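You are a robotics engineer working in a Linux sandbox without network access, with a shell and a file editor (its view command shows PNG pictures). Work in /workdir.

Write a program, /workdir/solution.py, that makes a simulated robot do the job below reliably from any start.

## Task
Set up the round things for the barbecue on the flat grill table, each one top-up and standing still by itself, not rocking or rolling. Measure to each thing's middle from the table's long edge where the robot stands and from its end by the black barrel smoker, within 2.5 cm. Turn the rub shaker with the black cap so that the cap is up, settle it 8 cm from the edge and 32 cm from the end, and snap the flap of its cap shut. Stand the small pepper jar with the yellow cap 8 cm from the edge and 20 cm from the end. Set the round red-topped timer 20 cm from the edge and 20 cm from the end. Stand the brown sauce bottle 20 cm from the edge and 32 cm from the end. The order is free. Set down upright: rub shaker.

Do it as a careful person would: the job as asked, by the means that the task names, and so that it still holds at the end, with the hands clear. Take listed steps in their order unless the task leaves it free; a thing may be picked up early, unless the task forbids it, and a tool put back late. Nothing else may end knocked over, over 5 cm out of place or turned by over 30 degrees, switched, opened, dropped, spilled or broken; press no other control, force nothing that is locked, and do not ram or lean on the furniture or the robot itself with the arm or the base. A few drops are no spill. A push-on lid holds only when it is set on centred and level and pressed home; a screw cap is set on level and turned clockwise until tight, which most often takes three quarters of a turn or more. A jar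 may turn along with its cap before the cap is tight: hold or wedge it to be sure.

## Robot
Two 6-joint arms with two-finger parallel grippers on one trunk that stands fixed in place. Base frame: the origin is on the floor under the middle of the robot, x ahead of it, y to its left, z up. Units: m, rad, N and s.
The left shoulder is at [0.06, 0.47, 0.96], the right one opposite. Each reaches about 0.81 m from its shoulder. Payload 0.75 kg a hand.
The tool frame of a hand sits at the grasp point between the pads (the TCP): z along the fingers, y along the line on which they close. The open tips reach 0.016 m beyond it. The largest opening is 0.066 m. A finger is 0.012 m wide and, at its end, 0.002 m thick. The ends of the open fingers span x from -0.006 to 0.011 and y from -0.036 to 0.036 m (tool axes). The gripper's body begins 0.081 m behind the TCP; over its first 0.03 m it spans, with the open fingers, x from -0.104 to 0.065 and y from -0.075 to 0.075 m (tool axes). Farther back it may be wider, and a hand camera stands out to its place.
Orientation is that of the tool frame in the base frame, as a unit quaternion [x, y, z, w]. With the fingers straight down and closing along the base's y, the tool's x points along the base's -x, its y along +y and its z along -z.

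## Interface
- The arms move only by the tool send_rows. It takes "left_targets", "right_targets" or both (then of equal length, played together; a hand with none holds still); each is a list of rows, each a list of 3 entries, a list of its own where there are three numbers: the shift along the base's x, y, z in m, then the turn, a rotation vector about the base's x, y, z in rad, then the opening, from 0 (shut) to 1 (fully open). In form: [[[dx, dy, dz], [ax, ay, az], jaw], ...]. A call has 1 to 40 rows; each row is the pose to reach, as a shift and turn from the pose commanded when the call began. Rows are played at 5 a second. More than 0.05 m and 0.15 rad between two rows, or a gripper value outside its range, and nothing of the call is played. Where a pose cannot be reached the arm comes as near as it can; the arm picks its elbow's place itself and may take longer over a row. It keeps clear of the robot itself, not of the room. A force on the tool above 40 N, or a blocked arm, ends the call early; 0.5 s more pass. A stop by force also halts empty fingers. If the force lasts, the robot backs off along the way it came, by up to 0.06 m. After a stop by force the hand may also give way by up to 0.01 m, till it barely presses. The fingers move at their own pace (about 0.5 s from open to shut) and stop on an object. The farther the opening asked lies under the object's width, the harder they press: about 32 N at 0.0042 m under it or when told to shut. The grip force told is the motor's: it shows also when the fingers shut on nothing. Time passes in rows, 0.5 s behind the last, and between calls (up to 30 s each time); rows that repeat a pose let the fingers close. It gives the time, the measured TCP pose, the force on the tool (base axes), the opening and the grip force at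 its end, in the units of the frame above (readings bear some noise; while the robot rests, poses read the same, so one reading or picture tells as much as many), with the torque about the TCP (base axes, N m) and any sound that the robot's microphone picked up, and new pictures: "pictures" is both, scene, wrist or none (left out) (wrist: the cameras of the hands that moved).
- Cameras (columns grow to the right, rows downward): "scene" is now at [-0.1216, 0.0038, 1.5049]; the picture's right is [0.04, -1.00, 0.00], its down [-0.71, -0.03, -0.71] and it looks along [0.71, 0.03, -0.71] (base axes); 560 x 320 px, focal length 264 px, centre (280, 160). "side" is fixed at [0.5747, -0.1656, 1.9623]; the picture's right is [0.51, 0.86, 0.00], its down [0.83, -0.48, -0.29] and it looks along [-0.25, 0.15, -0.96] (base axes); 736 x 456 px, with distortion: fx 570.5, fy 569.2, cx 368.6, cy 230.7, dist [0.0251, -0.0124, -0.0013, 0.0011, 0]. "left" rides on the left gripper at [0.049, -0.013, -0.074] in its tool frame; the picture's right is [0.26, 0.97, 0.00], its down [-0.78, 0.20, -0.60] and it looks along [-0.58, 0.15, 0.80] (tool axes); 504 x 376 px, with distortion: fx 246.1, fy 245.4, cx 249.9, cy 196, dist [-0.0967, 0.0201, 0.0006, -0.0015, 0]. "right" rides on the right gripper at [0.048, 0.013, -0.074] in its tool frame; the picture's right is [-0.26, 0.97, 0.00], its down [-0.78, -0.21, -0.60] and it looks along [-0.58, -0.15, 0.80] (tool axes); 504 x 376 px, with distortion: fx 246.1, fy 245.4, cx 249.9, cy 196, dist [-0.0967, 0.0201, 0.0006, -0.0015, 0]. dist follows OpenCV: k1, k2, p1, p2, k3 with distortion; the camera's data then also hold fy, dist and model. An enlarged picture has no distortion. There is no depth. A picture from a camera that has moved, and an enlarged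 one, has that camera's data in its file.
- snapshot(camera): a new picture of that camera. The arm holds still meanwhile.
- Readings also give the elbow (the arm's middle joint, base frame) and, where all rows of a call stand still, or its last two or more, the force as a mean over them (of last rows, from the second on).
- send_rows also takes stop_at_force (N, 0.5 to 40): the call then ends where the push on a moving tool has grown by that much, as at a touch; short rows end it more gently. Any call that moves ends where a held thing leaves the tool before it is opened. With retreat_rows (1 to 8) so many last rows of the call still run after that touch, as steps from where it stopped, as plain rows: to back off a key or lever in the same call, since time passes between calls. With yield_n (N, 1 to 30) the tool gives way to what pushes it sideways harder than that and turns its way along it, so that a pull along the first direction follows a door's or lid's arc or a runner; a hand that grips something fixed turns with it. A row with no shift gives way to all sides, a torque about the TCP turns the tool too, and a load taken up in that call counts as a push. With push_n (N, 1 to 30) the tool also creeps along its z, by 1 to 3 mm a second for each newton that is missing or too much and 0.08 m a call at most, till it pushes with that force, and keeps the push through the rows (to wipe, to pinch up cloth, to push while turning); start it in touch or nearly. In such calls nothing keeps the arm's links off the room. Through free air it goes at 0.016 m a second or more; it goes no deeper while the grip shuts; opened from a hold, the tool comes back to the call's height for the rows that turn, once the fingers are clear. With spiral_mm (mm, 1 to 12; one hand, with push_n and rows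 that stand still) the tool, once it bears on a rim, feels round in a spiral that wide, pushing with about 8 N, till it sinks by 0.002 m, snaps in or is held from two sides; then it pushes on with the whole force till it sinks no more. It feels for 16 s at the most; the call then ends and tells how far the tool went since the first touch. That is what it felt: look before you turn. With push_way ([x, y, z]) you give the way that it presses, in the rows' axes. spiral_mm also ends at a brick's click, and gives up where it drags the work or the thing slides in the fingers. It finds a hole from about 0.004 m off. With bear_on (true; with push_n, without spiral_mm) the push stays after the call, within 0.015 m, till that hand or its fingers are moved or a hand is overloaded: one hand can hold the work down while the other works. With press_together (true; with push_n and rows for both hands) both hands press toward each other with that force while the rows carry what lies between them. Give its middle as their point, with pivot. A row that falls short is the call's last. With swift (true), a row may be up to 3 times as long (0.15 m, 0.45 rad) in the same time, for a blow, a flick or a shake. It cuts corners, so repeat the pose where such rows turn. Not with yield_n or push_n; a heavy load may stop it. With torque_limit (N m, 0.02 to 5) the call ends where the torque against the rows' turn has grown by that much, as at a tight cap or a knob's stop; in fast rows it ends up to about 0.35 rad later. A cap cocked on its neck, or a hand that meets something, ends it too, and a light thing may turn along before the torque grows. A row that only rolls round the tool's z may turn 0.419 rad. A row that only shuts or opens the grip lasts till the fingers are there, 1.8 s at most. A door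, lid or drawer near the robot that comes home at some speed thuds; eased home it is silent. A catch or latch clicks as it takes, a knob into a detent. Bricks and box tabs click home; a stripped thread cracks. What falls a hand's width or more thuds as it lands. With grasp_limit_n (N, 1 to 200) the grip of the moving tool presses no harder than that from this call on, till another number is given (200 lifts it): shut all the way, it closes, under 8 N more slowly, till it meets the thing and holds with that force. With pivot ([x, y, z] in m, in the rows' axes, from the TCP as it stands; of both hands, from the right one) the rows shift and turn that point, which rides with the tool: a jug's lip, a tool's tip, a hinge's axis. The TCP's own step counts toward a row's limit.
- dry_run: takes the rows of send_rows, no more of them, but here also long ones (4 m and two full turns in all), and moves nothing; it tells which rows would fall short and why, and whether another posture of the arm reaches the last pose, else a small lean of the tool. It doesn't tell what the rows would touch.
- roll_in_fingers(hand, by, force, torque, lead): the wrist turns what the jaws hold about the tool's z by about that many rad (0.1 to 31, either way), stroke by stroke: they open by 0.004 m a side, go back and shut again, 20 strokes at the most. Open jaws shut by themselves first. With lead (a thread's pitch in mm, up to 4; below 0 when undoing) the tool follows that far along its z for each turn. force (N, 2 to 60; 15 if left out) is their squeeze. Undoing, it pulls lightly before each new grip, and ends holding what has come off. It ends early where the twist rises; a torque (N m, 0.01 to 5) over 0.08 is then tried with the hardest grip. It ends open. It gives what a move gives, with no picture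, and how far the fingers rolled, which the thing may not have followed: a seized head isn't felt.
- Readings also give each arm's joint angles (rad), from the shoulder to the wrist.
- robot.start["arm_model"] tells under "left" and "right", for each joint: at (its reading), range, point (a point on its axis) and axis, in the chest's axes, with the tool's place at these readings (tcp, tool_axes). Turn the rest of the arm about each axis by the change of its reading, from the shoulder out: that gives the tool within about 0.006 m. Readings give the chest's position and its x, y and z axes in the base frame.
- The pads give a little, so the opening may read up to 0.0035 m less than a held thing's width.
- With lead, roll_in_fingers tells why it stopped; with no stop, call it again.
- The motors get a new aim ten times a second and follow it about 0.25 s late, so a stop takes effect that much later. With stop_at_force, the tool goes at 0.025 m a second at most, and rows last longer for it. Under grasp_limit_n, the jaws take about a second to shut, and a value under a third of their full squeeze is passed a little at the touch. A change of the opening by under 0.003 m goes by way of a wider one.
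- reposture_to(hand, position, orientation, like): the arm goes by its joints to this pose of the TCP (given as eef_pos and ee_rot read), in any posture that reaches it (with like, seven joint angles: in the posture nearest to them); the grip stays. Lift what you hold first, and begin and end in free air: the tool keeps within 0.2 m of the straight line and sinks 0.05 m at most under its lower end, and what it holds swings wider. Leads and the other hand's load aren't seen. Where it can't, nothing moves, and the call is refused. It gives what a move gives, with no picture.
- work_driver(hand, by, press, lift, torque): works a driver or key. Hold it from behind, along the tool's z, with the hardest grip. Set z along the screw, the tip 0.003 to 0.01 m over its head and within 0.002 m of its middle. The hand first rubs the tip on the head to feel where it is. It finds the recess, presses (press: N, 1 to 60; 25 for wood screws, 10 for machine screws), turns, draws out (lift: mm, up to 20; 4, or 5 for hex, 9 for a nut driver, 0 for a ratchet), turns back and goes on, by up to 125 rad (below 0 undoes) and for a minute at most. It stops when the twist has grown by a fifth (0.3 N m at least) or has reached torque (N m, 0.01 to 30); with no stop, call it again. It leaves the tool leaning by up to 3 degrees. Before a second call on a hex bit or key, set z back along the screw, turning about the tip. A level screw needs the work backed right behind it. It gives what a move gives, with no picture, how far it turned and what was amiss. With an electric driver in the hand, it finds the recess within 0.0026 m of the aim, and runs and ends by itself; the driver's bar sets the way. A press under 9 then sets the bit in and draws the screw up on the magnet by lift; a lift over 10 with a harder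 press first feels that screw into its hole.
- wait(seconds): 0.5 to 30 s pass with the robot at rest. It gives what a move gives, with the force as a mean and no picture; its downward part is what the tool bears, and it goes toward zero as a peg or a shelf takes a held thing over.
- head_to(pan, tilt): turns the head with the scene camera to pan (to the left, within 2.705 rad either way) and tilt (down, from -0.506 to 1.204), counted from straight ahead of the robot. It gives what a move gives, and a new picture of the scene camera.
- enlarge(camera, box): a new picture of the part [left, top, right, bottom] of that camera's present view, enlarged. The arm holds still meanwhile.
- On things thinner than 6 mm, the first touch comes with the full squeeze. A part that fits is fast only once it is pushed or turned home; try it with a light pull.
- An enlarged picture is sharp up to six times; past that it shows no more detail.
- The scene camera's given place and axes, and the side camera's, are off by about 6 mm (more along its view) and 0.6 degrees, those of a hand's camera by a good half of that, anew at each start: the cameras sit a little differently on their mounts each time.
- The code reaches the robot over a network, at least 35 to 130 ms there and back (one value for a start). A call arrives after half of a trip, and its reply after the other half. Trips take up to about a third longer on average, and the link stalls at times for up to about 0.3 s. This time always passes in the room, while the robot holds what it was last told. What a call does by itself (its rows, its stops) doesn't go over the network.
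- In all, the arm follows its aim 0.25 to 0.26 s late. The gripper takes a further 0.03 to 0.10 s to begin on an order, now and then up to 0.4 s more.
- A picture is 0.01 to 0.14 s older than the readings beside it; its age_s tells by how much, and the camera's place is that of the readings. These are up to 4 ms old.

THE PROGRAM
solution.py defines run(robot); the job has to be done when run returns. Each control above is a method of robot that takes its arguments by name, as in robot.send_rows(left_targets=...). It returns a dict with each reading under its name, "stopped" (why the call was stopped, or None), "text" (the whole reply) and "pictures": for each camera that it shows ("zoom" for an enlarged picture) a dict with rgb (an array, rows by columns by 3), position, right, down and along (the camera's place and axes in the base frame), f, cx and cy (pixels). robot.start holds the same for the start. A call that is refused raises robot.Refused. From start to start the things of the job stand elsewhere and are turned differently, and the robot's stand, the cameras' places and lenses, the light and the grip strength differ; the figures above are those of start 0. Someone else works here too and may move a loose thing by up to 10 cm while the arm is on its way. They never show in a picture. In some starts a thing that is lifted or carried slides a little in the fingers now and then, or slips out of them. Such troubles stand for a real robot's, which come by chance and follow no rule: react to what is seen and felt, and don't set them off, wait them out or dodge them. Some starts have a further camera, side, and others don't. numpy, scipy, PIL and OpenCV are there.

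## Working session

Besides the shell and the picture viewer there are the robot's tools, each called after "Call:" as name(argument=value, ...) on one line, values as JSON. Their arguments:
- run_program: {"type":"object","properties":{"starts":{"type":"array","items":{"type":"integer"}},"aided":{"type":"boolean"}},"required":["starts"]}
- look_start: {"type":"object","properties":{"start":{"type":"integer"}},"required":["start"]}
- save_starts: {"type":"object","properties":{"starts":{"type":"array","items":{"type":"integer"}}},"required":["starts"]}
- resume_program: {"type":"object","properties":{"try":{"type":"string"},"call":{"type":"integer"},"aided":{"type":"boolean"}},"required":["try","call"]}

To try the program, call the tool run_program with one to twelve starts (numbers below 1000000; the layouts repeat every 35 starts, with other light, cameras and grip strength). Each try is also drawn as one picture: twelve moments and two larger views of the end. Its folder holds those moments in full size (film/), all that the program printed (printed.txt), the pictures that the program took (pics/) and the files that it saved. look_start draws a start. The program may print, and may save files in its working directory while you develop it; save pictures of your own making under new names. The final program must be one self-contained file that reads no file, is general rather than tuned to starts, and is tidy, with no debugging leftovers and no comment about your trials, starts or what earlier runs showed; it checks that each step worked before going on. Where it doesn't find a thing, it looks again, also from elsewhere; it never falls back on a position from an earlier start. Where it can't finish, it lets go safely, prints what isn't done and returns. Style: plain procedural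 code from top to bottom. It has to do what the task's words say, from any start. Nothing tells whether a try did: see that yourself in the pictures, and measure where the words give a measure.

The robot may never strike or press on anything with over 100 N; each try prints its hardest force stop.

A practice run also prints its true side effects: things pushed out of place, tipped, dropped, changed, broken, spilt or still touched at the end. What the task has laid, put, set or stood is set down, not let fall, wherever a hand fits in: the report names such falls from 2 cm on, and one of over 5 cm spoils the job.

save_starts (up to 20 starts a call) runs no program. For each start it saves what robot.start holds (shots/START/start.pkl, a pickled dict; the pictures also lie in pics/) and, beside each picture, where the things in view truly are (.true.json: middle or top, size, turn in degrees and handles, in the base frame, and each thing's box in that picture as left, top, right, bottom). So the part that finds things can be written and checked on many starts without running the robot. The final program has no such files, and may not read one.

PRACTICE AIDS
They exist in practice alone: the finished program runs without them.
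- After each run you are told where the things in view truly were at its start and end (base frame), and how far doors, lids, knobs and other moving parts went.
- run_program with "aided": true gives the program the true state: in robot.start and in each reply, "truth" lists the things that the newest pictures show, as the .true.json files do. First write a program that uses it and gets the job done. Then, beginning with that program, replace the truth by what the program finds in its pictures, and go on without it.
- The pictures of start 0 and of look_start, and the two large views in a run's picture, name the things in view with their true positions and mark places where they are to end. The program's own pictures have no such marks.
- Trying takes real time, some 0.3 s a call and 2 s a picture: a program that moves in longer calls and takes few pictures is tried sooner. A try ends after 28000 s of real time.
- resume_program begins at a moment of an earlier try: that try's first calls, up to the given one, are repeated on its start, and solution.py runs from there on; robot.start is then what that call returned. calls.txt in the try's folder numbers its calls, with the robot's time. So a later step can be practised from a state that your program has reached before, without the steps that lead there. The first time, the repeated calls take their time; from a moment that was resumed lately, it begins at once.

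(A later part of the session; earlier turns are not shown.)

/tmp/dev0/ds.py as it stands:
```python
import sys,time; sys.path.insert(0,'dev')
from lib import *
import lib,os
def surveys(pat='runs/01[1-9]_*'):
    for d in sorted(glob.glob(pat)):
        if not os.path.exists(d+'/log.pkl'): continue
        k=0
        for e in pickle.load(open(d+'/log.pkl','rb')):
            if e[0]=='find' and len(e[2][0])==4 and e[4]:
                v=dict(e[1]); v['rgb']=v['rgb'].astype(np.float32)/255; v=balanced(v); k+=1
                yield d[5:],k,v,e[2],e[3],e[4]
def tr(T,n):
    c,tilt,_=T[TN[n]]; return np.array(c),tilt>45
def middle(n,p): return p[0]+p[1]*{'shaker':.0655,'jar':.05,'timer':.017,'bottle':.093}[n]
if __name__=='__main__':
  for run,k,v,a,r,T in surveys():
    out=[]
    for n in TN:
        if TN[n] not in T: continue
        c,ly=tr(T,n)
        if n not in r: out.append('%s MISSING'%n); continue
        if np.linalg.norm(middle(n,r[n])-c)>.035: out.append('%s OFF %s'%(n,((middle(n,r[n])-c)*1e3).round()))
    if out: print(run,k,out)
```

View /workdir/dev/m.png

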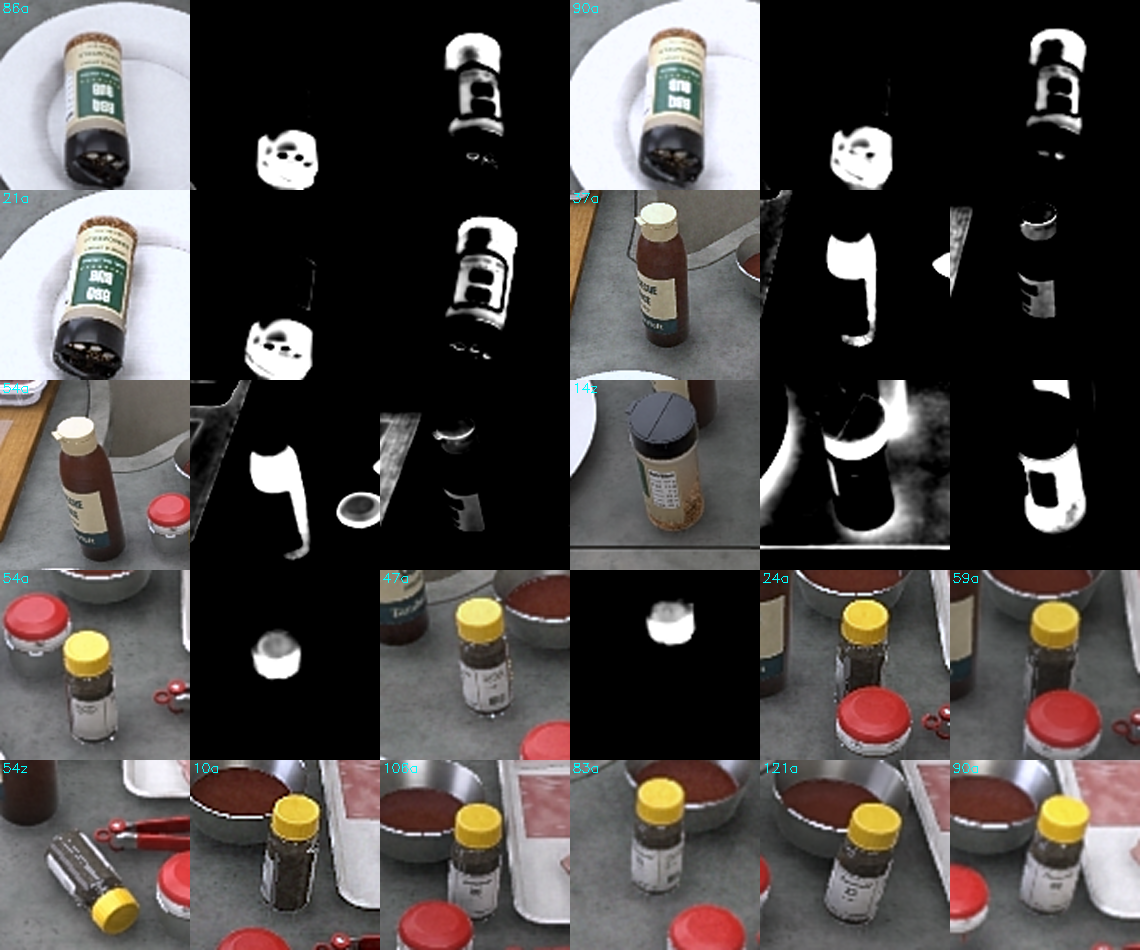

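```bash
cd /workdir/dev; wc -l p*.py hooks.py; cat p1_head.py p2_vision.py
```

```text
   88 p1_head.py
  362 p2_vision.py
  163 p3_motion.py
  249 p4_plan.py
  177 p5_look.py
  149 p6_handle.py
  151 p7_flap.py
   52 p8_run.py
   19 prof.py
   99 hooks.py
 1509 total
"""Stand the rub shaker, pepper jar, timer and sauce bottle on their places on the grill table.

The head camera finds the table's corner and the things, a hand camera guides each grasp, each
thing is carried low and lowered until the table bears it, and the shaker's flap is pushed shut.
Poses of things are (foot, axis): the middle of the underside and the direction towards the top.
Lengths are in metres, angles in radians.
"""
import contextlib
import itertools

import cv2
import numpy as np
from scipy.spatial.transform import Rotation

UP = np.array([0.0, 0.0, 1.0])
TABLE_Z = 0.80
RIM = 0.037  # width of the table's rim, from its edge to the dark seam

# Distance of each thing's place from the table's long edge and from its end.
PLACES = {"shaker": (0.08, 0.32), "jar": (0.08, 0.20), "timer": (0.20, 0.20), "bottle": (0.20, 0.32)}

# Each thing is a solid of revolution: height, radius, and the colour from there to the next row.
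PROFILES = {
    "shaker": [(0, 0, "tan"), (0, 0.024, "tan"), (0.003, 0.0265, "label"), (0.1135, 0.0265, "black"),
               (0.1136, 0.0275, "black"), (0.1365, 0.0275, "black"), (0.1365, 0, "black")],
    "jar": [(0, 0, "grey"), (0, 0.020, "grey"), (0.003, 0.0213, "grey"), (0.074, 0.0213, "grey"),
            (0.081, 0.017, "grey"), (0.085, 0.017, "yellow"), (0.0851, 0.0193, "yellow"),
            (0.1015, 0.0193, "yellow"), (0.103, 0.0178, "yellow"), (0.103, 0, "yellow")],
    "timer": [(0, 0, "grey"), (0, 0.029, "grey"), (0.003, 0.031, "grey"), (0.0345, 0.031, "pale"),
              (0.0495, 0.0305, "red"), (0.056, 0.0285, "red"), (0.061, 0.023, "red"),
              (0.063, 0.017, "red"), (0.063, 0, "red")],
    "bottle": [(0, 0, "brown"), (0, 0.026, "brown"), (0.005, 0.030, "brown"), (0.028, 0.030, "any"),
               (0.120, 0.030, "brown"), (0.135, 0.0295, "brown"), (0.155, 0.0265, "brown"),
               (0.169, 0.021, "cream"), (0.193, 0.021, "cream"), (0.194, 0.020, "cream"),
               (0.194, 0, "cream")],
}
COLOURS = ("red", "yellow", "brown", "cream", "black", "tan", "label", "pale", "grey", "any")
KEY_COLOUR = {"shaker": "label", "jar": "yellow", "timer": "red", "bottle": "brown"}
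# Heights on each thing's axis in front of which a colour shows from nearly any side.
TELLTALES = {"shaker": [(0.04, "label"), (0.125, "black")], "jar": [(0.093, "yellow")],
             "timer": [(0.06, "red")], "bottle": [(0.145, "brown"), (0.182, "cream")]}
HEIGHT = {name: rows[-1][0] for name, rows in PROFILES.items()}
RADIUS = {name: max(row[1] for row in rows) for name, rows in PROFILES.items()}

# Outline of one open finger as the hand camera sees it, in the tool frame; the other is its mirror.
FINGER = np.array([[0.017, 0.0533, -0.025], [0.0085, 0.0335, 0.018],
                   [-0.0013, 0.033, 0.017], [-0.0165, 0.0372, -0.025]])


# ---------------------------------------------------------------- geometry

def unit(v):
    return v / np.maximum(np.linalg.norm(v, axis=-1, keepdims=True), 1e-12)


def dot(a, b):
    return np.sum(a * b, axis=-1, keepdims=True)


def turn(vector):
    return Rotation.from_rotvec(vector).as_matrix()


def turn_between(start, end):
    """Rotation vector that takes the frame start to the frame end."""
    return Rotation.from_matrix(end @ np.swapaxes(start, -1, -2)).as_rotvec()


def heading(angle):
    return np.stack([np.cos(angle), np.sin(angle), np.zeros_like(angle)], axis=-1)


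def ramp(x, zero, one):
    return np.clip((x - zero) / (one - zero), 0, 1)


def standing(pose):
    return pose[1][2] > 0.8


def gap_to_thing(name, pose, points):
    along = dot(points - pose[0], pose[1])
    across = np.linalg.norm(points - pose[0] - along * pose[1], axis=-1)
    height = HEIGHT[name] + (0.02 if name == "shaker" else 0)
    return np.hypot(np.maximum(across - RADIUS[name], 0),
                    np.maximum(np.abs(along[..., 0] - height / 2) - height / 2, 0))


# ---------------------------------------------------------------- pictures

def colour_maps(rgb):
    """How well each pixel fits each of COLOURS, from 0 to 1."""
    hue, sat, val = cv2.split(cv2.cvtColor(cv2.GaussianBlur(rgb, (0, 0), 0.8), cv2.COLOR_RGB2HSV))
    val = val / np.clip(np.median(val) / 0.45, 0.6, 1.3)

    def tone(middle, full, none):
        return ramp(np.abs((hue - middle + 180) % 360 - 180), none, full)

    tan = tone(36, 16, 28) * ramp(sat, 0.06, 0.14) * ramp(val, 0.2, 0.35)
    green = tone(160, 25, 45) * ramp(sat, 0.15, 0.3) * ramp(val, 0.1, 0.2)
    maps = {
        "red": tone(357, 12, 22) * ramp(sat, 0.3, 0.45) * ramp(val, 0.22, 0.4),
        "yellow": tone(48, 8, 14) * ramp(sat, 0.33, 0.5) * ramp(val, 0.2, 0.35),
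        "brown": tone(6, 15, 27) * ramp(sat, 0.17, 0.33) * ramp(val, 0.8, 0.58),
        "cream": tone(43, 17, 30) * ramp(sat, 0.04, 0.12) * ramp(sat, 0.62, 0.5) * ramp(val, 0.5, 0.68),
        "black": ramp(val, 0.4, 0.24) * ramp(sat * val, 0.11, 0.06),
        "tan": tan,
        "label": np.maximum(tan, green),
        "pale": ramp(sat, 0.35, 0.2) * ramp(val, 0.25, 0.5),
        "grey": ramp(sat * val, 0.2, 0.12),
        "any": np.ones_like(val),
    }
    return np.dstack([maps[colour] for colour in COLOURS])


def balanced(view):
    """The view with the colour cast taken out, judged by the grey table below, and with its colour maps."""
    rgb = view["rgb"]
    v, u = np.mgrid[0:rgb.shape[0]:4, 0:rgb.shape[1]:4]
    rays = unit(np.dstack([u - view["centre"][0], v - view["centre"][1], 0 * u + view["f"]]) @ view["axes"])
    some = rgb[v, u]
    grey = (rays[..., 2] < -0.45) & (np.ptp(some, axis=2) < 0.3 * some.max(2)) & (np.abs(some.max(2) - 0.55) < 0.3)
    if grey.mean() > 0.03:
        rgb = rgb / np.median(some[grey] / some[grey].mean(1, keepdims=True), axis=0)
    return dict(view, rgb=rgb, colours=colour_maps(rgb))


def make_view(picture):
    """A picture without distortion, with its colour maps and its camera."""
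    centre = np.array([picture["cx"], picture["cy"]]) - 0.5
    rgb = np.asarray(picture["rgb"], np.float32) / 255
    if picture.get("dist") is not None:
        lens = np.array([[picture["f"], 0, centre[0]], [0, picture["fy"], centre[1]], [0, 0, 1]])
        ideal = lens.copy()
        ideal[1, 1] = picture["f"]
        rgb = cv2.undistort(rgb, lens, np.array(picture["dist"], float), None, ideal)
    return balanced({"rgb": rgb, "free": np.ones(rgb.shape[:2], np.uint8), "f": picture["f"], "centre": centre,
                     "eye": np.array(picture["position"], float),
                     "axes": np.array([picture["right"], picture["down"], picture["along"]], float)})


def project(view, points):
    local = (points - view["eye"]) @ view["axes"].T
    return view["centre"] + view["f"] * local[..., :2] / np.maximum(local[..., 2:], 0.01)


def lookup(view, pixels):
    """Row and column of the pixels, and whether the picture shows the room there."""
    rows, columns = view["free"].shape
    u, v = np.rint(pixels[..., 0]).astype(int), np.rint(pixels[..., 1]).astype(int)
    inside = (u > 0) & (u < columns - 1) & (v > 0) & (v < rows - 1)
    u, v = np.clip(u, 0, columns - 1), np.clip(v, 0, rows - 1)
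    return v, u, inside & (view["free"][v, u] > 0)


def sample(image, pixels):
    pixels = pixels.astype(np.float32)
    return cv2.remap(image, pixels[..., 0], pixels[..., 1], cv2.INTER_LINEAR,
                     borderMode=cv2.BORDER_REPLICATE)


def bands_of(name):
    """Heights and radii of the profile, and each band's colour, length and outward normal."""
    z, r = np.array([row[:2] for row in PROFILES[name]], float).T
    colour = np.array([COLOURS.index(row[2]) for row in PROFILES[name][:-1]])
    length = np.hypot(np.diff(z), np.diff(r))
    return z, r, colour, length, np.diff(z) / length, -np.diff(r) / length


def likeness(view, name, feet, axes):
    """How well the picture's colours fit the thing at each of these poses, from 0 to 1."""
    z, r, colour, length, radial, axial = bands_of(name)
    feet, axes = feet[:, None], axes[:, None]
    to_eye = view["eye"] - feet
    front = unit(to_eye - dot(to_eye, axes) * axes)
    side = np.cross(axes, front)
    log_score, total = np.zeros(len(feet)), np.zeros(len(feet))
    for c in set(colour) - {COLOURS.index("any")}:
        spots = [(k, t, angle) for k in np.flatnonzero((colour == c) & (length > 0.004))
                 for t in ((0.1, 0.37, 0.63, 0.9) if length[k] > 0.04 else (0.25, 0.75))
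                 for angle in ((-0.95, 0, 0.95) if radial[k] > 0.6 else (-2.3, -0.8, 0.8, 2.3))]
        k, t, angle = np.array(spots).T
        k = k.astype(int)
        level = feet + (z[k] + t * (z[k + 1] - z[k]))[:, None] * axes
        radius = (r[k] + t * (r[k + 1] - r[k]))[:, None]
        outward = np.cos(angle)[:, None] * front + np.sin(angle)[:, None] * side
        points = level + radius * outward
        normals = radial[k, None] * outward + axial[k, None] * axes
        facing = np.maximum(dot(normals, unit(view["eye"] - points))[..., 0] - 0.1, 0) * length[k] ** 0.5
        v, u, shown = lookup(view, project(view, points))
        seen = (facing * shown).sum(1)
        fit = (view["colours"][v, u, c] * facing * shown).sum(1) / (seen + 1e-9)
        key = COLOURS[c] == KEY_COLOUR[name]
        if key or COLOURS[c] in ("cream", "black"):
            beside = level + (radius.max() + 0.006) * np.sign(angle)[:, None] * side
            beyond = feet + (HEIGHT[name] + 0.008) * axes - 0.9 * radius.max() * front
            v, u, shown = lookup(view, project(view, np.hstack([beside[:, angle != 0], beyond])))
            around = (view["colours"][v, u, c] * shown).sum(1) / (shown.sum(1) + 1e-9)
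            fit *= 1 - (0.9 if key else 0.4) * around
        share = np.minimum(seen / (facing.sum(1) + 1e-9) / 0.6, 1)
        fit = fit * share + (1 - share) * (0.1 if key else 0.4)
        weight = (2 if key else 1) * np.minimum(facing.sum(1) / 0.05, 1)
        log_score += weight * np.log(fit + 0.02 if key else 0.88 * fit + 0.12)
        total += weight
    return np.exp(log_score / np.maximum(total, 1e-9))


def outline(name, foot, axis, eye):
    """The thing's visible edges: points, tangents, ways across, colours before and behind."""
    z, r, colour, length, radial, axial = bands_of(name)
    height = (eye - foot) @ axis
    front = unit(eye - foot - height * axis)
    side, distance = np.cross(axis, front), (eye - foot) @ front
    limit = (radial * r[:-1] - axial * (height - z[:-1])) / (radial * distance + 1e-12)
    nothing, edges = COLOURS.index("any"), []

    def ways(k, angle):
        outward = np.cos(angle) * front + np.sin(angle) * side
        return outward, radial[k] * axis - axial[k] * outward, radial[k] * outward + axial[k] * axis

    for k in np.flatnonzero((np.abs(limit) < 0.95) & (length > 0.003)):
        for angle in np.arccos(limit[k]) * np.array([1, -1]):
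            outward, along, normal = ways(k, angle)
            for t in np.arange(0.002, length[k], 0.003):
                edges.append((foot + z[k] * axis + r[k] * outward + t * along, along, normal,
                              colour[k], nothing))
    for j in range(1, len(z) - 1):
        convex = radial[j - 1] * axial[j] > radial[j] * axial[j - 1]
        for angle in np.arange(-np.pi, np.pi, 0.003 / r[j]):
            below, above = np.cos(angle) > limit[j - 1:j + 1]
            if below and above and colour[j - 1] != colour[j] and nothing not in colour[j - 1:j + 1]:
                k, sign, behind = j - 1, 1, colour[j]
            elif below != above and convex and not (below and j > 2 and axial[j - 1] < 0 and np.cos(angle) < 0):
                k, sign, behind = j - below, 1 if below else -1, nothing
            else:
                continue
            outward, along, normal = ways(k, angle)
            edges.append((foot + z[j] * axis + r[j] * outward, np.cross(axis, outward),
                          sign * along + 0.3 * normal * (behind == nothing), colour[k], behind))
    return [np.array(column) for column in zip(*edges)]


def edge_evidence(view, edges, pivot, reach):
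    """Search across each edge: the offsets tried, the evidence at each, and how the edges move."""
    points, tangents, across, before, behind = edges
    pixels = project(view, points)
    normals = unit(project(view, points + 1e-4 * tangents) - pixels) @ [[0, -1], [1, 0]]
    normals *= np.sign(dot(normals, project(view, points + 1e-4 * across) - pixels))
    offsets = np.arange(-2 * reach - 5, 2 * reach + 6) / 2
    lines = pixels[:, None] + offsets[:, None] * normals[:, None]
    rgb = sample(cv2.GaussianBlur(view["rgb"], (0, 0), 0.7), lines)
    step = np.linalg.norm(rgb[:, 7:-3] - rgb[:, 3:-7], axis=2)
    v, u, shown = lookup(view, lines)
    change = view["colours"][v, u, before[:, None]] - view["colours"][v, u, behind[:, None]]
    evidence = step / (step + 0.15) * (0.3 + 0.7 * np.clip(change[:, :-10] - change[:, 10:], -0.3, 1))
    evidence *= shown[:, :-10] & shown[:, 10:]
    depth = (points - view["eye"]) @ view["axes"][2]
    slope = np.hstack([normals * view["f"], -dot(normals, pixels - view["centre"])])
    shift = slope / depth[:, None] @ view["axes"]
    return offsets[5:-5], evidence, np.hstack([shift, np.cross(points - pivot, shift)]), shown[:, 2 * reach + 5]


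def edge_step(offsets, evidence, motion, moved, spread):
    """The small shift and turn that brings the edges onto their evidence, within the given spread."""
    near = evidence * np.exp(-0.5 * (offsets / offsets[-1]) ** 2)
    best = near.argmax(1)
    peak = np.clip(evidence - 0.85 * evidence[np.arange(len(best)), best, None], 0, None)
    peak *= np.abs(offsets - offsets[best, None]) <= 1.5
    found = (peak * offsets).sum(1) / (peak.sum(1) + 1e-9)
    step = np.zeros(6)
    for scale in np.maximum(offsets[-1] * np.array([1, 0.5, 0.3, 0.2, 0.2]), 0.5):
        weight = near.max(1) / (1 + ((found - motion @ step) / scale) ** 2) / scale ** 2
        step = np.linalg.solve(motion.T * weight @ motion + np.diag(spread ** -2.0),
                               motion.T * weight @ found - moved / spread ** 2)
    return step


def refine(view, name, foot, axis, spread):
    """Fit the thing's edges to the picture; gives foot, axis and the mean evidence of the edges."""
    moved, arm = np.zeros(6), 0.7 * HEIGHT[name]
    pixel = np.linalg.norm(foot + arm * axis - view["eye"]) / view["f"]
    for reach in (0.007, 0.005, 0.003, 0.002, 0.001, 0.001):
        pivot = foot + arm * axis
        offsets, evidence, motion, shown = edge_evidence(
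            view, outline(name, foot, axis, view["eye"]), pivot, int(max(reach / pixel, 2)))
        step = edge_step(offsets, evidence, motion, moved, np.array(spread))
        moved += step
        axis = turn(step[3:]) @ axis
        foot = pivot + step[:3] - arm * axis
    return foot, axis, evidence[:, np.abs(offsets) <= 1].max(1).sum() / max(shown.sum(), 0.4 * len(shown))


def best_fit(view, name, feet, axes, spread, tries, apart):
    """Refine the likeliest of these poses and give the best as (score, foot, axis)."""
    scores = np.concatenate([likeness(view, name, feet[i:i + 4000], axes[i:i + 4000])
                             for i in range(0, len(feet), 4000)])
    fits = []
    for _ in range(tries):
        i = scores.argmax()
        if fits and scores[i] < 0.5 * first:
            break
        first = first if fits else scores[i]
        foot, axis, support = refine(view, name, feet[i], axes[i], spread)
        fits.append((np.sqrt(likeness(view, name, foot[None], axis[None])[0] * support), foot, axis))
        scores[np.linalg.norm(feet - feet[i], axis=1) + 0.03 * np.linalg.norm(axes - axes[i], axis=1) < apart] = 0
    return max(fits, key=lambda fit: fit[0])


def find_on_table(view, name, low, high, lying, others):
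    """Search between the corners low and high for the thing, standing or lying, clear of the others
    and not hidden behind them."""
    spacing = 0.008 if lying else 0.004
    grid = np.mgrid[low[0]:high[0]:spacing, low[1]:high[1]:spacing].reshape(2, -1).T
    ways = heading(np.arange(0, 2 * np.pi, np.pi / 16)) if lying else UP[None]
    axes = np.tile(ways, (len(grid), 1))
    middles = np.c_[grid, np.full(len(grid), TABLE_Z + (RADIUS[name] + 0.004 if lying else HEIGHT[name] / 2))]
    feet = np.repeat(middles, len(ways), axis=0) - HEIGHT[name] / 2 * axes
    patch = int(1.6 * RADIUS[name] * view["f"]) + 1
    for level, colour in TELLTALES[name]:
        v, u, shown = lookup(view, project(view, feet + level * axes))
        likely = shown & (cv2.blur(view["colours"][..., COLOURS.index(colour)], (patch, patch))[v, u] > 0.2)
        feet, axes = feet[likely], axes[likely]
    for other, pose in others.items():
        core = feet[:, None] + np.linspace(0.1, 0.9, 4)[:, None] * HEIGHT[name] * axes[:, None]
        sights = core[:, :, None] + np.arange(0, 0.25, 0.04)[:, None] * unit(view["eye"] - core)[:, :, None]
        gaps = gap_to_thing(other, pose, sights)
        clear = (gaps[..., 0].min(1) > 0.6 * RADIUS[name]) & ((gaps.min(2) > 0).sum(1) > 1)
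        feet, axes = feet[clear], axes[clear]
    if len(feet) == 0:
        return 0.0, None, None
    spread = [0.02, 0.02, 0.002, 0.02, 0.02, 0.2] if lying else [0.02, 0.02, 0.0001, 0.003, 0.003, 0.003]
    return best_fit(view, name, feet, axes, spread, 8 if lying else 4, 0.035 if lying else 0.016)


def find_near(view, name, foot, axis, reach):
    """Search a hand camera's picture around the expected pose; a lying thing keeps its height."""
    steps, free = np.linspace(-reach, reach, 13), standing((foot, axis))
    heights = np.linspace(-0.01, 0.01, 5) if free else [0]
    feet = foot + np.stack(np.meshgrid(steps, steps, heights), axis=-1).reshape(-1, 3)
    spread = [0.02, 0.02, 0.02, 0.05, 0.05, 0.05] if free else [0.02, 0.02, 0.00005, 0.0005, 0.0005, 0.05]
    return best_fit(view, name, feet, np.tile(axis, (len(feet), 1)), spread, 5, 0.01 if free else 0.007)


def skin_pattern(view, points):
    """The changes of colour along and around grids of points on a thing's side, and where they are seen."""
    pixels = project(view, points)
    level = sample(np.log(cv2.GaussianBlur(view["rgb"], (0, 0), 3.5) + 0.05), pixels.reshape(len(points), -1, 2))
    level, shown = level.reshape(points.shape), lookup(view, pixels)[2]
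    changes = np.concatenate([level[:, 1:, 1:] - level[:, :-1, 1:], level[:, 1:, 1:] - level[:, 1:, :-1]], axis=3)
    return np.clip(changes, -0.3, 0.3), shown[:, 1:, 1:] & shown[:, :-1, 1:] & shown[:, 1:, :-1]


def track_held(before, after, name, foot, axis):
    """Follow a held thing by its print from one view to another, both given in the tool frame.

    Between the pads it can only turn about the tool's y and slide. Gives its new foot and axis.
    """
    levels, angles = np.arange(0.002, HEIGHT[name], 0.003), np.linspace(-0.8, 0.8, 11)[:, None]
    front = unit(before["eye"] - foot - dot(before["eye"] - foot, axis) * axis)
    radii = np.interp(levels, *bands_of(name)[:2])[:, None, None]
    skin = foot + levels[:, None, None] * axis + radii * (np.cos(angles) * front + np.sin(angles) * np.cross(axis, front))
    skin = skin[lookup(before, project(before, skin))[2].any(1)]
    pattern, seen = skin_pattern(before, skin[None])

    def best_of(slips):
        turns = turn(slips[:, :1] * [0, 1, 0])
        shifts = slips[:, 1:] @ [axis, np.cross(axis, [0, 1, 0])]
        found, shown = skin_pattern(after, (skin + shifts[:, None, None]) @ np.swapaxes(turns, 1, 2)[:, None])
        both = (seen & shown)[..., None]
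        a, b = (unit((changes * both).reshape(len(slips), -1)) for changes in (pattern, found))
        scores = (a * b).sum(1) * (both.sum((1, 2, 3)) / (seen.sum() + 1)) ** 0.3 - np.abs(slips) @ [0.1, 1, 3]
        i = scores.argmax()
        return scores[i], turns[i] @ (foot + shifts[i]), turns[i] @ axis

    stayed = best_of(np.mgrid[-0.04:0.04:3j, -0.002:0.002:3j, -0.002:0.002:3j].reshape(3, -1).T)
    if stayed[0] > 0.7:
        return foot, axis
    slips = np.mgrid[-0.8:0.8:41j, -0.04:0.04:41j, -0.012:0.012:9j].reshape(3, -1).T
    moved = max((best_of(part) for part in np.array_split(slips, 10)), key=lambda fit: fit[0])
    _, foot, axis = moved if moved[0] > max(stayed[0] + 0.1, 0.3) else stayed
    foot, axis, _ = refine(after, name, foot, axis, [0.01, 0.002, 0.01, 0.03, 0.1, 0.03])
    return foot * [1, 0, 1], unit(axis * [1, 0, 1])


def finger_edges():
    """The edges of both open fingers in the tool frame, in the form that outline gives."""
    edges = []
    for mirror in (np.array([1, 1, 1]), np.array([1, -1, 1])):
        corners = FINGER * mirror
        for a, b in zip(corners, corners[1:]):
            for t in np.linspace(0.12, 0.88, 10):
                edges.append((a + t * (b - a), unit(b - a), unit((a + b) / 2 - corners.mean(0)),
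                              COLOURS.index("black"), COLOURS.index("any")))
    return [np.array(column) for column in zip(*edges)]


def fit_mount(view):
    """Correct a hand camera's place and axes, given in the tool frame, by where it sees the fingers."""
    view, edges, moved = dict(view), finger_edges(), np.zeros(6)
    for reach in (20, 14, 8, 4, 2, 2):
        offsets, evidence, motion, _ = edge_evidence(view, edges, view["eye"], reach)
        step = edge_step(offsets, evidence, motion, moved, np.array([0.004] * 3 + [0.004] * 3))
        moved += step
        view["eye"], view["axes"] = view["eye"] - step[:3], view["axes"] @ turn(step[3:])
    return view["eye"], view["axes"], evidence[:, np.abs(offsets) <= 1].max(1).mean()


def hide_fingers(view, opening):
    """Mark the fingers in a hand camera's view that is given in the tool frame."""
    for mirror in ([1, 1, 1], [1, -1, 1]):
        a, b, c, d = project(view, (FINGER - [0, FINGER[2, 1] - opening / 2, 0]) * mirror)
        shape = np.array([b + 5 * (a - b), b, c, c + 5 * (d - c)]).astype(np.int32)
        cv2.fillPoly(view["free"], [shape], 0)
    view["free"] = cv2.erode(view["free"], np.ones((5, 5), np.uint8))


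def from_above(view, image, xs, ys, height):
    """The image laid on a plane over the table, rows along x and columns along y, and where it is seen."""
    x, y = np.meshgrid(xs, ys, indexing="ij")
    pixels = project(view, np.dstack([x, y, np.full_like(x, TABLE_Z + height)]))
    return sample(image, pixels), lookup(view, pixels)[2]


def find_rim(view, starts, inward, stretch, slants):
    """Find the table's border as a fall in brightness with the dark seam one rim's width inside.

    Tries lines that lie starts along inward, turned by slants, over the given stretch across it.
    Gives the strength, a point on the border and the direction into the table.
    """
    grey, best = view["rgb"].mean(2), (0.0, None, None)
    width, along = int(round(RIM / 0.001)), np.array([inward[1], inward[0], 0.0])
    depths, spots = np.arange(starts[0] - 0.01, starts[1] + RIM + 0.01, 0.001), np.arange(*stretch, 0.004)
    for slant in slants:
        points = (depths[:, None, None] + slant * (spots - spots.mean())[:, None]) * inward
        pixels = project(view, points + spots[:, None] * along + TABLE_Z * UP)
        shown = lookup(view, pixels)[2]
        level = np.log(sample(grey, pixels) + 0.03)
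        i = np.arange(8, len(depths) - width - 8)
        seam = np.minimum(level[i + width - 6], level[i + width + 6]) - level[i + width]
        fall = level[i + 3] - level[i - 4]
        usable = shown[i] & shown[i + width]
        seam = (np.clip(seam, -0.15, 0.15) * usable).mean(1)
        fall = (np.clip(fall, -0.25, 0.25) * usable).mean(1)
        strength = np.maximum(seam, 0) * np.sqrt(np.maximum(fall, 0))
        if strength.max() > best[0]:
            point = depths[i[strength.argmax()]] * inward + spots.mean() * along + TABLE_Z * UP
            best = (strength.max(), point, unit(inward - slant * along))
    return best
```

```bash
cd /workdir/dev; cat p5_look.py p8_run.py; cat t32.py
```

```text
# ---------------------------------------------------------------- looking

# Least scores of a fit: where a thing is expected, anywhere on the table, and beyond doubt.
SEEN, FOUND, SURE = 0.3, 0.44, 0.5


def close_up(robot, camera, whole, points):
    """An enlarged view of the part of the picture whole that holds these points."""
    rows, columns = whole["free"].shape
    pixels = project(whole, np.asarray(points))
    low = np.clip(pixels.min(0) - 4, 0, [columns - 40, rows - 24])
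    high = np.clip(pixels.max(0) + 4, low + [40, 24], [columns, rows])
    box = [int(low[0]), int(low[1]), int(high[0]), int(high[1])]
    return make_view(robot.enlarge(camera=camera, box=box)["pictures"]["zoom"])


def box_corners(low, high):
    return np.array(list(itertools.product(*zip(low, high))))


def table_corner(view, edge_range, end_range, stretch, slants):
    """The corner between the long edge and the smoker's end, and the directions along both."""
    strength, on_edge, inward = find_rim(view, edge_range, np.array([1.0, 0, 0]), stretch, slants)
    if strength < 0.004:
        return None
    strength, on_end, _ = find_rim(view, end_range, np.array([0, 1.0, 0]),
                                   (on_edge[0] + 0.07, on_edge[0] + 0.26), slants)
    if strength < 0.004:
        return None
    lengthwise = np.cross(UP, inward)
    return {"corner": on_edge + ((on_end - on_edge) @ lengthwise) * lengthwise,
            "inward": inward, "lengthwise": lengthwise}


def find_table(robot, state):
    """Turn the head to the table and measure its corner, first roughly, then enlarged."""
    for pan, tilt in ((0.0, 0.87), (-0.35, 0.95), (0.3, 0.8)):
        state["reply"] = robot.head_to(pan=pan, tilt=tilt)
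        state["scene"] = make_view(state["reply"]["pictures"]["scene"])
        rough = table_corner(state["scene"], (0.1, 0.45), (-0.9, 0.1), (-0.15, 0.5), np.arange(-0.1, 0.101, 0.005))
        if rough:
            x, y, _ = corner = rough["corner"]
            view = close_up(robot, "scene", state["scene"], box_corners(corner - [0.04, 0.04, 0], corner + [0.3, 0.55, 0]))
            table = table_corner(view, (x - 0.03, x + 0.03), (y - 0.03, y + 0.03), (y + 0.07, y + 0.5),
                                 np.arange(-0.1, 0.101, 0.003))
            if table:
                return dict(table, last={}, failed=[], pushes=[])
    return None


def work_area(table):
    """Low and high corner of the space in which the things are sought."""
    return table["corner"] + [0.01, 0.01, 0], table["corner"] + [0.66, 0.76, 0.17]


def table_view(robot, state, table):
    """The head camera's enlarged view of the work area, with the arms marked as hiding it."""
    view = close_up(robot, "scene", state["scene"], box_corners(*work_area(table)))
    for hand in HANDS:
        tcp, frame, elbow = arm_pose(hand, read_joints(state, hand))
        wrist = tcp - WRIST_TO_TCP * frame[:, 2]
        points = np.vstack([tcp + HAND_BALLS[:, :3] @ frame.T, np.linspace(wrist, elbow, 8),
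                            np.linspace(elbow, SHOULDER[hand], 8)])
        for point, radius in zip(points, np.append(HAND_BALLS[:, 3] + 0.008, [0.045] * 16)):
            depth = (point - view["eye"]) @ view["axes"][2]
            if depth > 0.1:
                cv2.circle(view["free"], project(view, point).astype(int).tolist(), int(view["f"] * radius / depth), 0, -1)
    return view


def trust(table, name, foot, axis):
    """A bonus for the pose that the thing last had, less a penalty for each grasp that failed there."""
    last_foot, last_axis = table["last"].get(name, (foot, -axis))
    failures = sum(move["name"] == name and np.linalg.norm(move["start"] - foot - move["level"] * axis) < 0.015
                   for move in table["failed"])
    return 0.08 * (np.linalg.norm(last_foot - foot) < 0.02 and last_axis @ axis > 0.9) - 0.1 * failures


def find_things(view, table, low, high, known, least):
    """Poses of the things that are not yet known and that the view shows between low and high."""
    found = {}
    for name in sorted(set(PLACES) - set(known), key=lambda name: (name == "shaker", -HEIGHT[name])):
        best, others = 0.0, {**known, **found}
        for lying in (False, True):
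            score, foot, axis = find_on_table(view, name, low, high, lying, others)
            bias = trust(table, name, foot, axis) if score else 0
            if score + max(bias, 0) > least and score + bias - 0.08 * lying > best:
                best, found[name] = score + bias, (foot, axis)
            if best > SURE + 0.05:
                break
    return found


def map_clutter(table, view, things):
    """Note how far each spot is from the flat things on the table, and from the taller bowl of sauce."""
    xs, ys = (table["corner"][k] - MAP_MARGIN + MAP_CELL * np.arange(MAP_SIZE[k]) for k in (0, 1))
    view = dict(view, free=view["free"].copy())
    for name, (foot, axis) in things.items():
        hull = cv2.convexHull(project(view, outline(name, foot, axis, view["eye"])[0]).astype(np.int32))
        cv2.fillPoly(view["free"], [hull], 0)
        cv2.polylines(view["free"], [hull], True, 0, 7)
    rgb, shown = from_above(view, view["rgb"], xs, ys, 0.012)
    ratio = rgb / np.median(rgb[40:85, 45:110].reshape(-1, 3), axis=0)
    flat = shown & ((np.ptp(ratio, axis=2) > 0.25 * ratio.max(2) + 0.05) | (ratio.min(2) > 1.55))
    brown, shown = from_above(view, view["colours"][..., COLOURS.index("brown")], xs, ys, 0.028)
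    table["clutter"] = {}
    for height, marks, speck, around in ((0.03, flat, 2, 0), (0.055, shown & (brown > 0.5), 9, 0.028)):
        marks[:25], marks[:, :25] = False, False
        marks = cv2.morphologyEx(marks.astype(np.uint8), cv2.MORPH_OPEN, np.ones((speck, speck), np.uint8))
        table["clutter"][height] = np.clip(MAP_CELL * cv2.distanceTransform(1 - marks, cv2.DIST_L2, 5) - around, 0, 1)


def tool_view(robot, state, hand):
    """A new view from the hand's camera, given in the tool frame; the open fingers in it gauge its mount."""
    view = make_view(robot.snapshot(camera=hand)["pictures"][hand])
    tcp, frame = read_pose(state, hand)
    view["eye"], view["axes"] = frame.T @ (view["eye"] - tcp), view["axes"] @ frame
    if state["jaw"][hand] == 1:
        state["mounts"][hand].append(fit_mount(view))
    eyes, axes, quality = (np.array(column) for column in zip(*state["mounts"][hand]))
    weights = np.maximum(quality, 0.01) ** 8
    view["eye"] = np.average(eyes, axis=0, weights=weights)
    view["axes"] = Rotation.from_matrix(axes).mean(weights).as_matrix()
    hide_fingers(view, state["reply"][hand + "_width"])
    return view


def hand_view(robot, state, hand):
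    view, (tcp, frame) = tool_view(robot, state, hand), read_pose(state, hand)
    return dict(view, eye=tcp + frame @ view["eye"], axes=view["axes"] @ frame.T)


def other_views(robot, state, table):
    """Further views of the table, one after the other, for things that the head camera misses."""
    low, high = work_area(table)
    yield close_up(robot, "scene", state["scene"], box_corners(low - [0, 0.05, 0], high + [0.15, 0.3, 0]))
    if "side" in robot.start["pictures"]:
        yield make_view(robot.snapshot(camera="side")["pictures"]["side"])
    for hand in HANDS:
        toward = unit(((low + high) / 2 - SHOULDER[hand]) * [1, 1, 0])
        frame = grasp_frames(UP, toward, 1.3, 1)
        reach_for(robot, state, hand, SHOULDER[hand] + 0.36 * toward + 0.16 * UP, frame)
        view = hand_view(robot, state, hand)
        park(robot, state, hand)
        yield view


def survey(robot, state, table):
    """Where the things are now; one that is not found is left out."""
    low, high = work_area(table)
    views, further = [table_view(robot, state, table)], other_views(robot, state, table)
    things = find_things(views[0], table, low, high, {}, SURE)
    high = high + [0.1, 0.3, 0]
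    while len(things) < len(PLACES) and (view := next(further, None)):
        views.append(view)
        things.update(find_things(view, table, low, high, things, SURE))
    for view in views:
        things.update(find_things(view, table, low, high, things, FOUND))
    table["last"].update(things)
    map_clutter(table, views[0], things)
    return things


def shifted_things(robot, state, table, things, held=None):
    """Those of the things that the head camera now plainly sees somewhere else, with their new poses."""
    view = table_view(robot, state, table)
    shifted = {}
    for name, (foot, axis) in things.items():
        in_sight = lookup(view, project(view, outline(name, foot, axis, view["eye"])[0]))[2].mean() > 0.7
        if name != held and in_sight and likeness(view, name, foot[None], axis[None])[0] < 0.45:
            others = {other: pose for other, pose in things.items() if other != name}
            pose = find_things(view, table, foot - 0.2, foot + 0.2, others, FOUND).get(name)
            if pose and np.linalg.norm(pose[0] - foot) > 0.015:
                shifted[name] = pose
    return shifted


# ---------------------------------------------------------------- the job

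ROUNDS = 18
TOLERANCE = 0.025


def misplacement(table, name, pose):
    return np.linalg.norm((pose[0] - place_of(table, name))[:2]) if standing(pose) else np.inf


def set_up(robot, state, undone):
    """Survey and act in turns until all is as asked; undone always names what is not."""
    for hand in HANDS:
        park(robot, state, hand)
    table = find_table(robot, state)
    if table is None:
        print("The table's corner was not found.")
        return
    settings, flap_shut, pushes = dict.fromkeys(PLACES, 0), False, 0
    for turns_left in range(ROUNDS, -1, -1):
        things = survey(robot, state, table)
        errors = {name: misplacement(table, name, pose) for name, pose in things.items()}
        undone[:] = [f"the {name} is not on its place" for name in PLACES if errors.get(name, np.inf) > TOLERANCE]
        undone += [] if flap_shut else ["the shaker's flap is not shut"]
        if turns_left == 0:
            return
        names = [name for name in things if errors[name] > min(0.009 + 0.002 * settings[name], 0.015)]
        move = plan_next(table, things, names)
        if move:
            arrived = move_thing(robot, state, table, things, move)
            settings[move["name"]] += arrived
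            flap_shut = flap_shut and (arrived or move["name"] != "shaker")
        elif not flap_shut and pushes < 5 and np.isfinite(errors.get("shaker", np.inf)):
            flap_shut, pushes = shut_flap(robot, state, table, things), pushes + 1
        else:
            return


def run(robot):
    state = {"reply": robot.start, "heard": "", "jaw": dict.fromkeys(HANDS, 1.0),
             "lead": {hand: np.zeros(6) for hand in HANDS}, "mounts": {hand: [] for hand in HANDS}}
    undone = ["nothing is set up"]
    for _ in range(2):
        try:
            set_up(robot, state, undone)
            break
        except (robot.Refused, ValueError, IndexError) as trouble:
            print("The work was interrupted:", trouble)
            for hand in HANDS:
                with contextlib.suppress(robot.Refused):
                    let_go(robot, state, hand)
    print("Not done: " + "; ".join(undone) + "." if undone else "All four things stand on their places, flap shut.")
# true-posture and wrong-posture scores in the head view, over a set of scenes
from ds import *
from multiprocessing import Pool
def unp(v): v=dict(v); v['rgb']=v['rgb'].astype(np.float32)/255; return balanced(v)
def make():
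    S=[]
    for d in sorted(glob.glob('runs/026_*')):
        table,V,T=pickle.load(open(d+'/views.pkl','rb')); S.append((d[9:]+'a',table,V[0],T))
    for d in sorted(glob.glob('runs/019_*')+glob.glob('runs/021_*')+glob.glob('runs/022_*')):
        table=eval([x for x in open(d+'/log.txt') if x.startswith('TABLE')][0][6:].replace('array','np.array'))
        E=[e for e in pickle.load(open(d+'/log.pkl','rb')) if e[0]=='find' and len(e[2][0])==4 and e[4]]
        for tag,e in (('a',E[0]),('z',E[-1]))+((('m',E[4]),) if '54' in d else ()): S.append((d[9:]+tag,table,e[1],e[4]))
    pickle.dump(S,open('/tmp/heads.pkl','wb'))
def one(s):
    tag,table,v,T=s; v=unp(v); low,high=work_area(table); out={}; known={}
    for n in ('bottle','jar','timer','shaker'):
        c,ly=tr(T,n); r=[find_on_table(v,n,low,high,l,known) for l in (ly,not ly)]
        ok=r[0][0]>0 and np.linalg.norm((middle(n,r[0][1:])-c)[:2])<.042
        if ok: known[n]=r[0][1:]
        out[n]=(ly,ok,r[0][0],r[1][0])
    return tag[5:],out
if __name__=='__main__':
    if not os.path.exists('/tmp/heads.pkl'): make()
    S=pickle.load(open('/tmp/heads.pkl','rb'))
    with Pool(2) as p: R=p.map(one,S,1)
    for n in TN:
        for ly in (False,True):
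            A=[(t,*o[n][1:]) for t,o in R if o[n][0]==ly]
            if not A: continue
            a=np.array([x[2]*x[1] for x in A]); m=np.array([x[2]*x[1]-x[3] for x in A])
            print(n,'lying' if ly else 'standing',len(A),'score',np.percentile(a,[0,10,50]).round(2),'margin',np.percentile(m,[0,10,50]).round(2),
              '| low',['%s %.2f'%(A[i][0],a[i]) for i in np.argsort(a)[:4]],'| close',['%s %.2f'%(A[i][0],m[i]) for i in np.argsort(m)[:4]])
```

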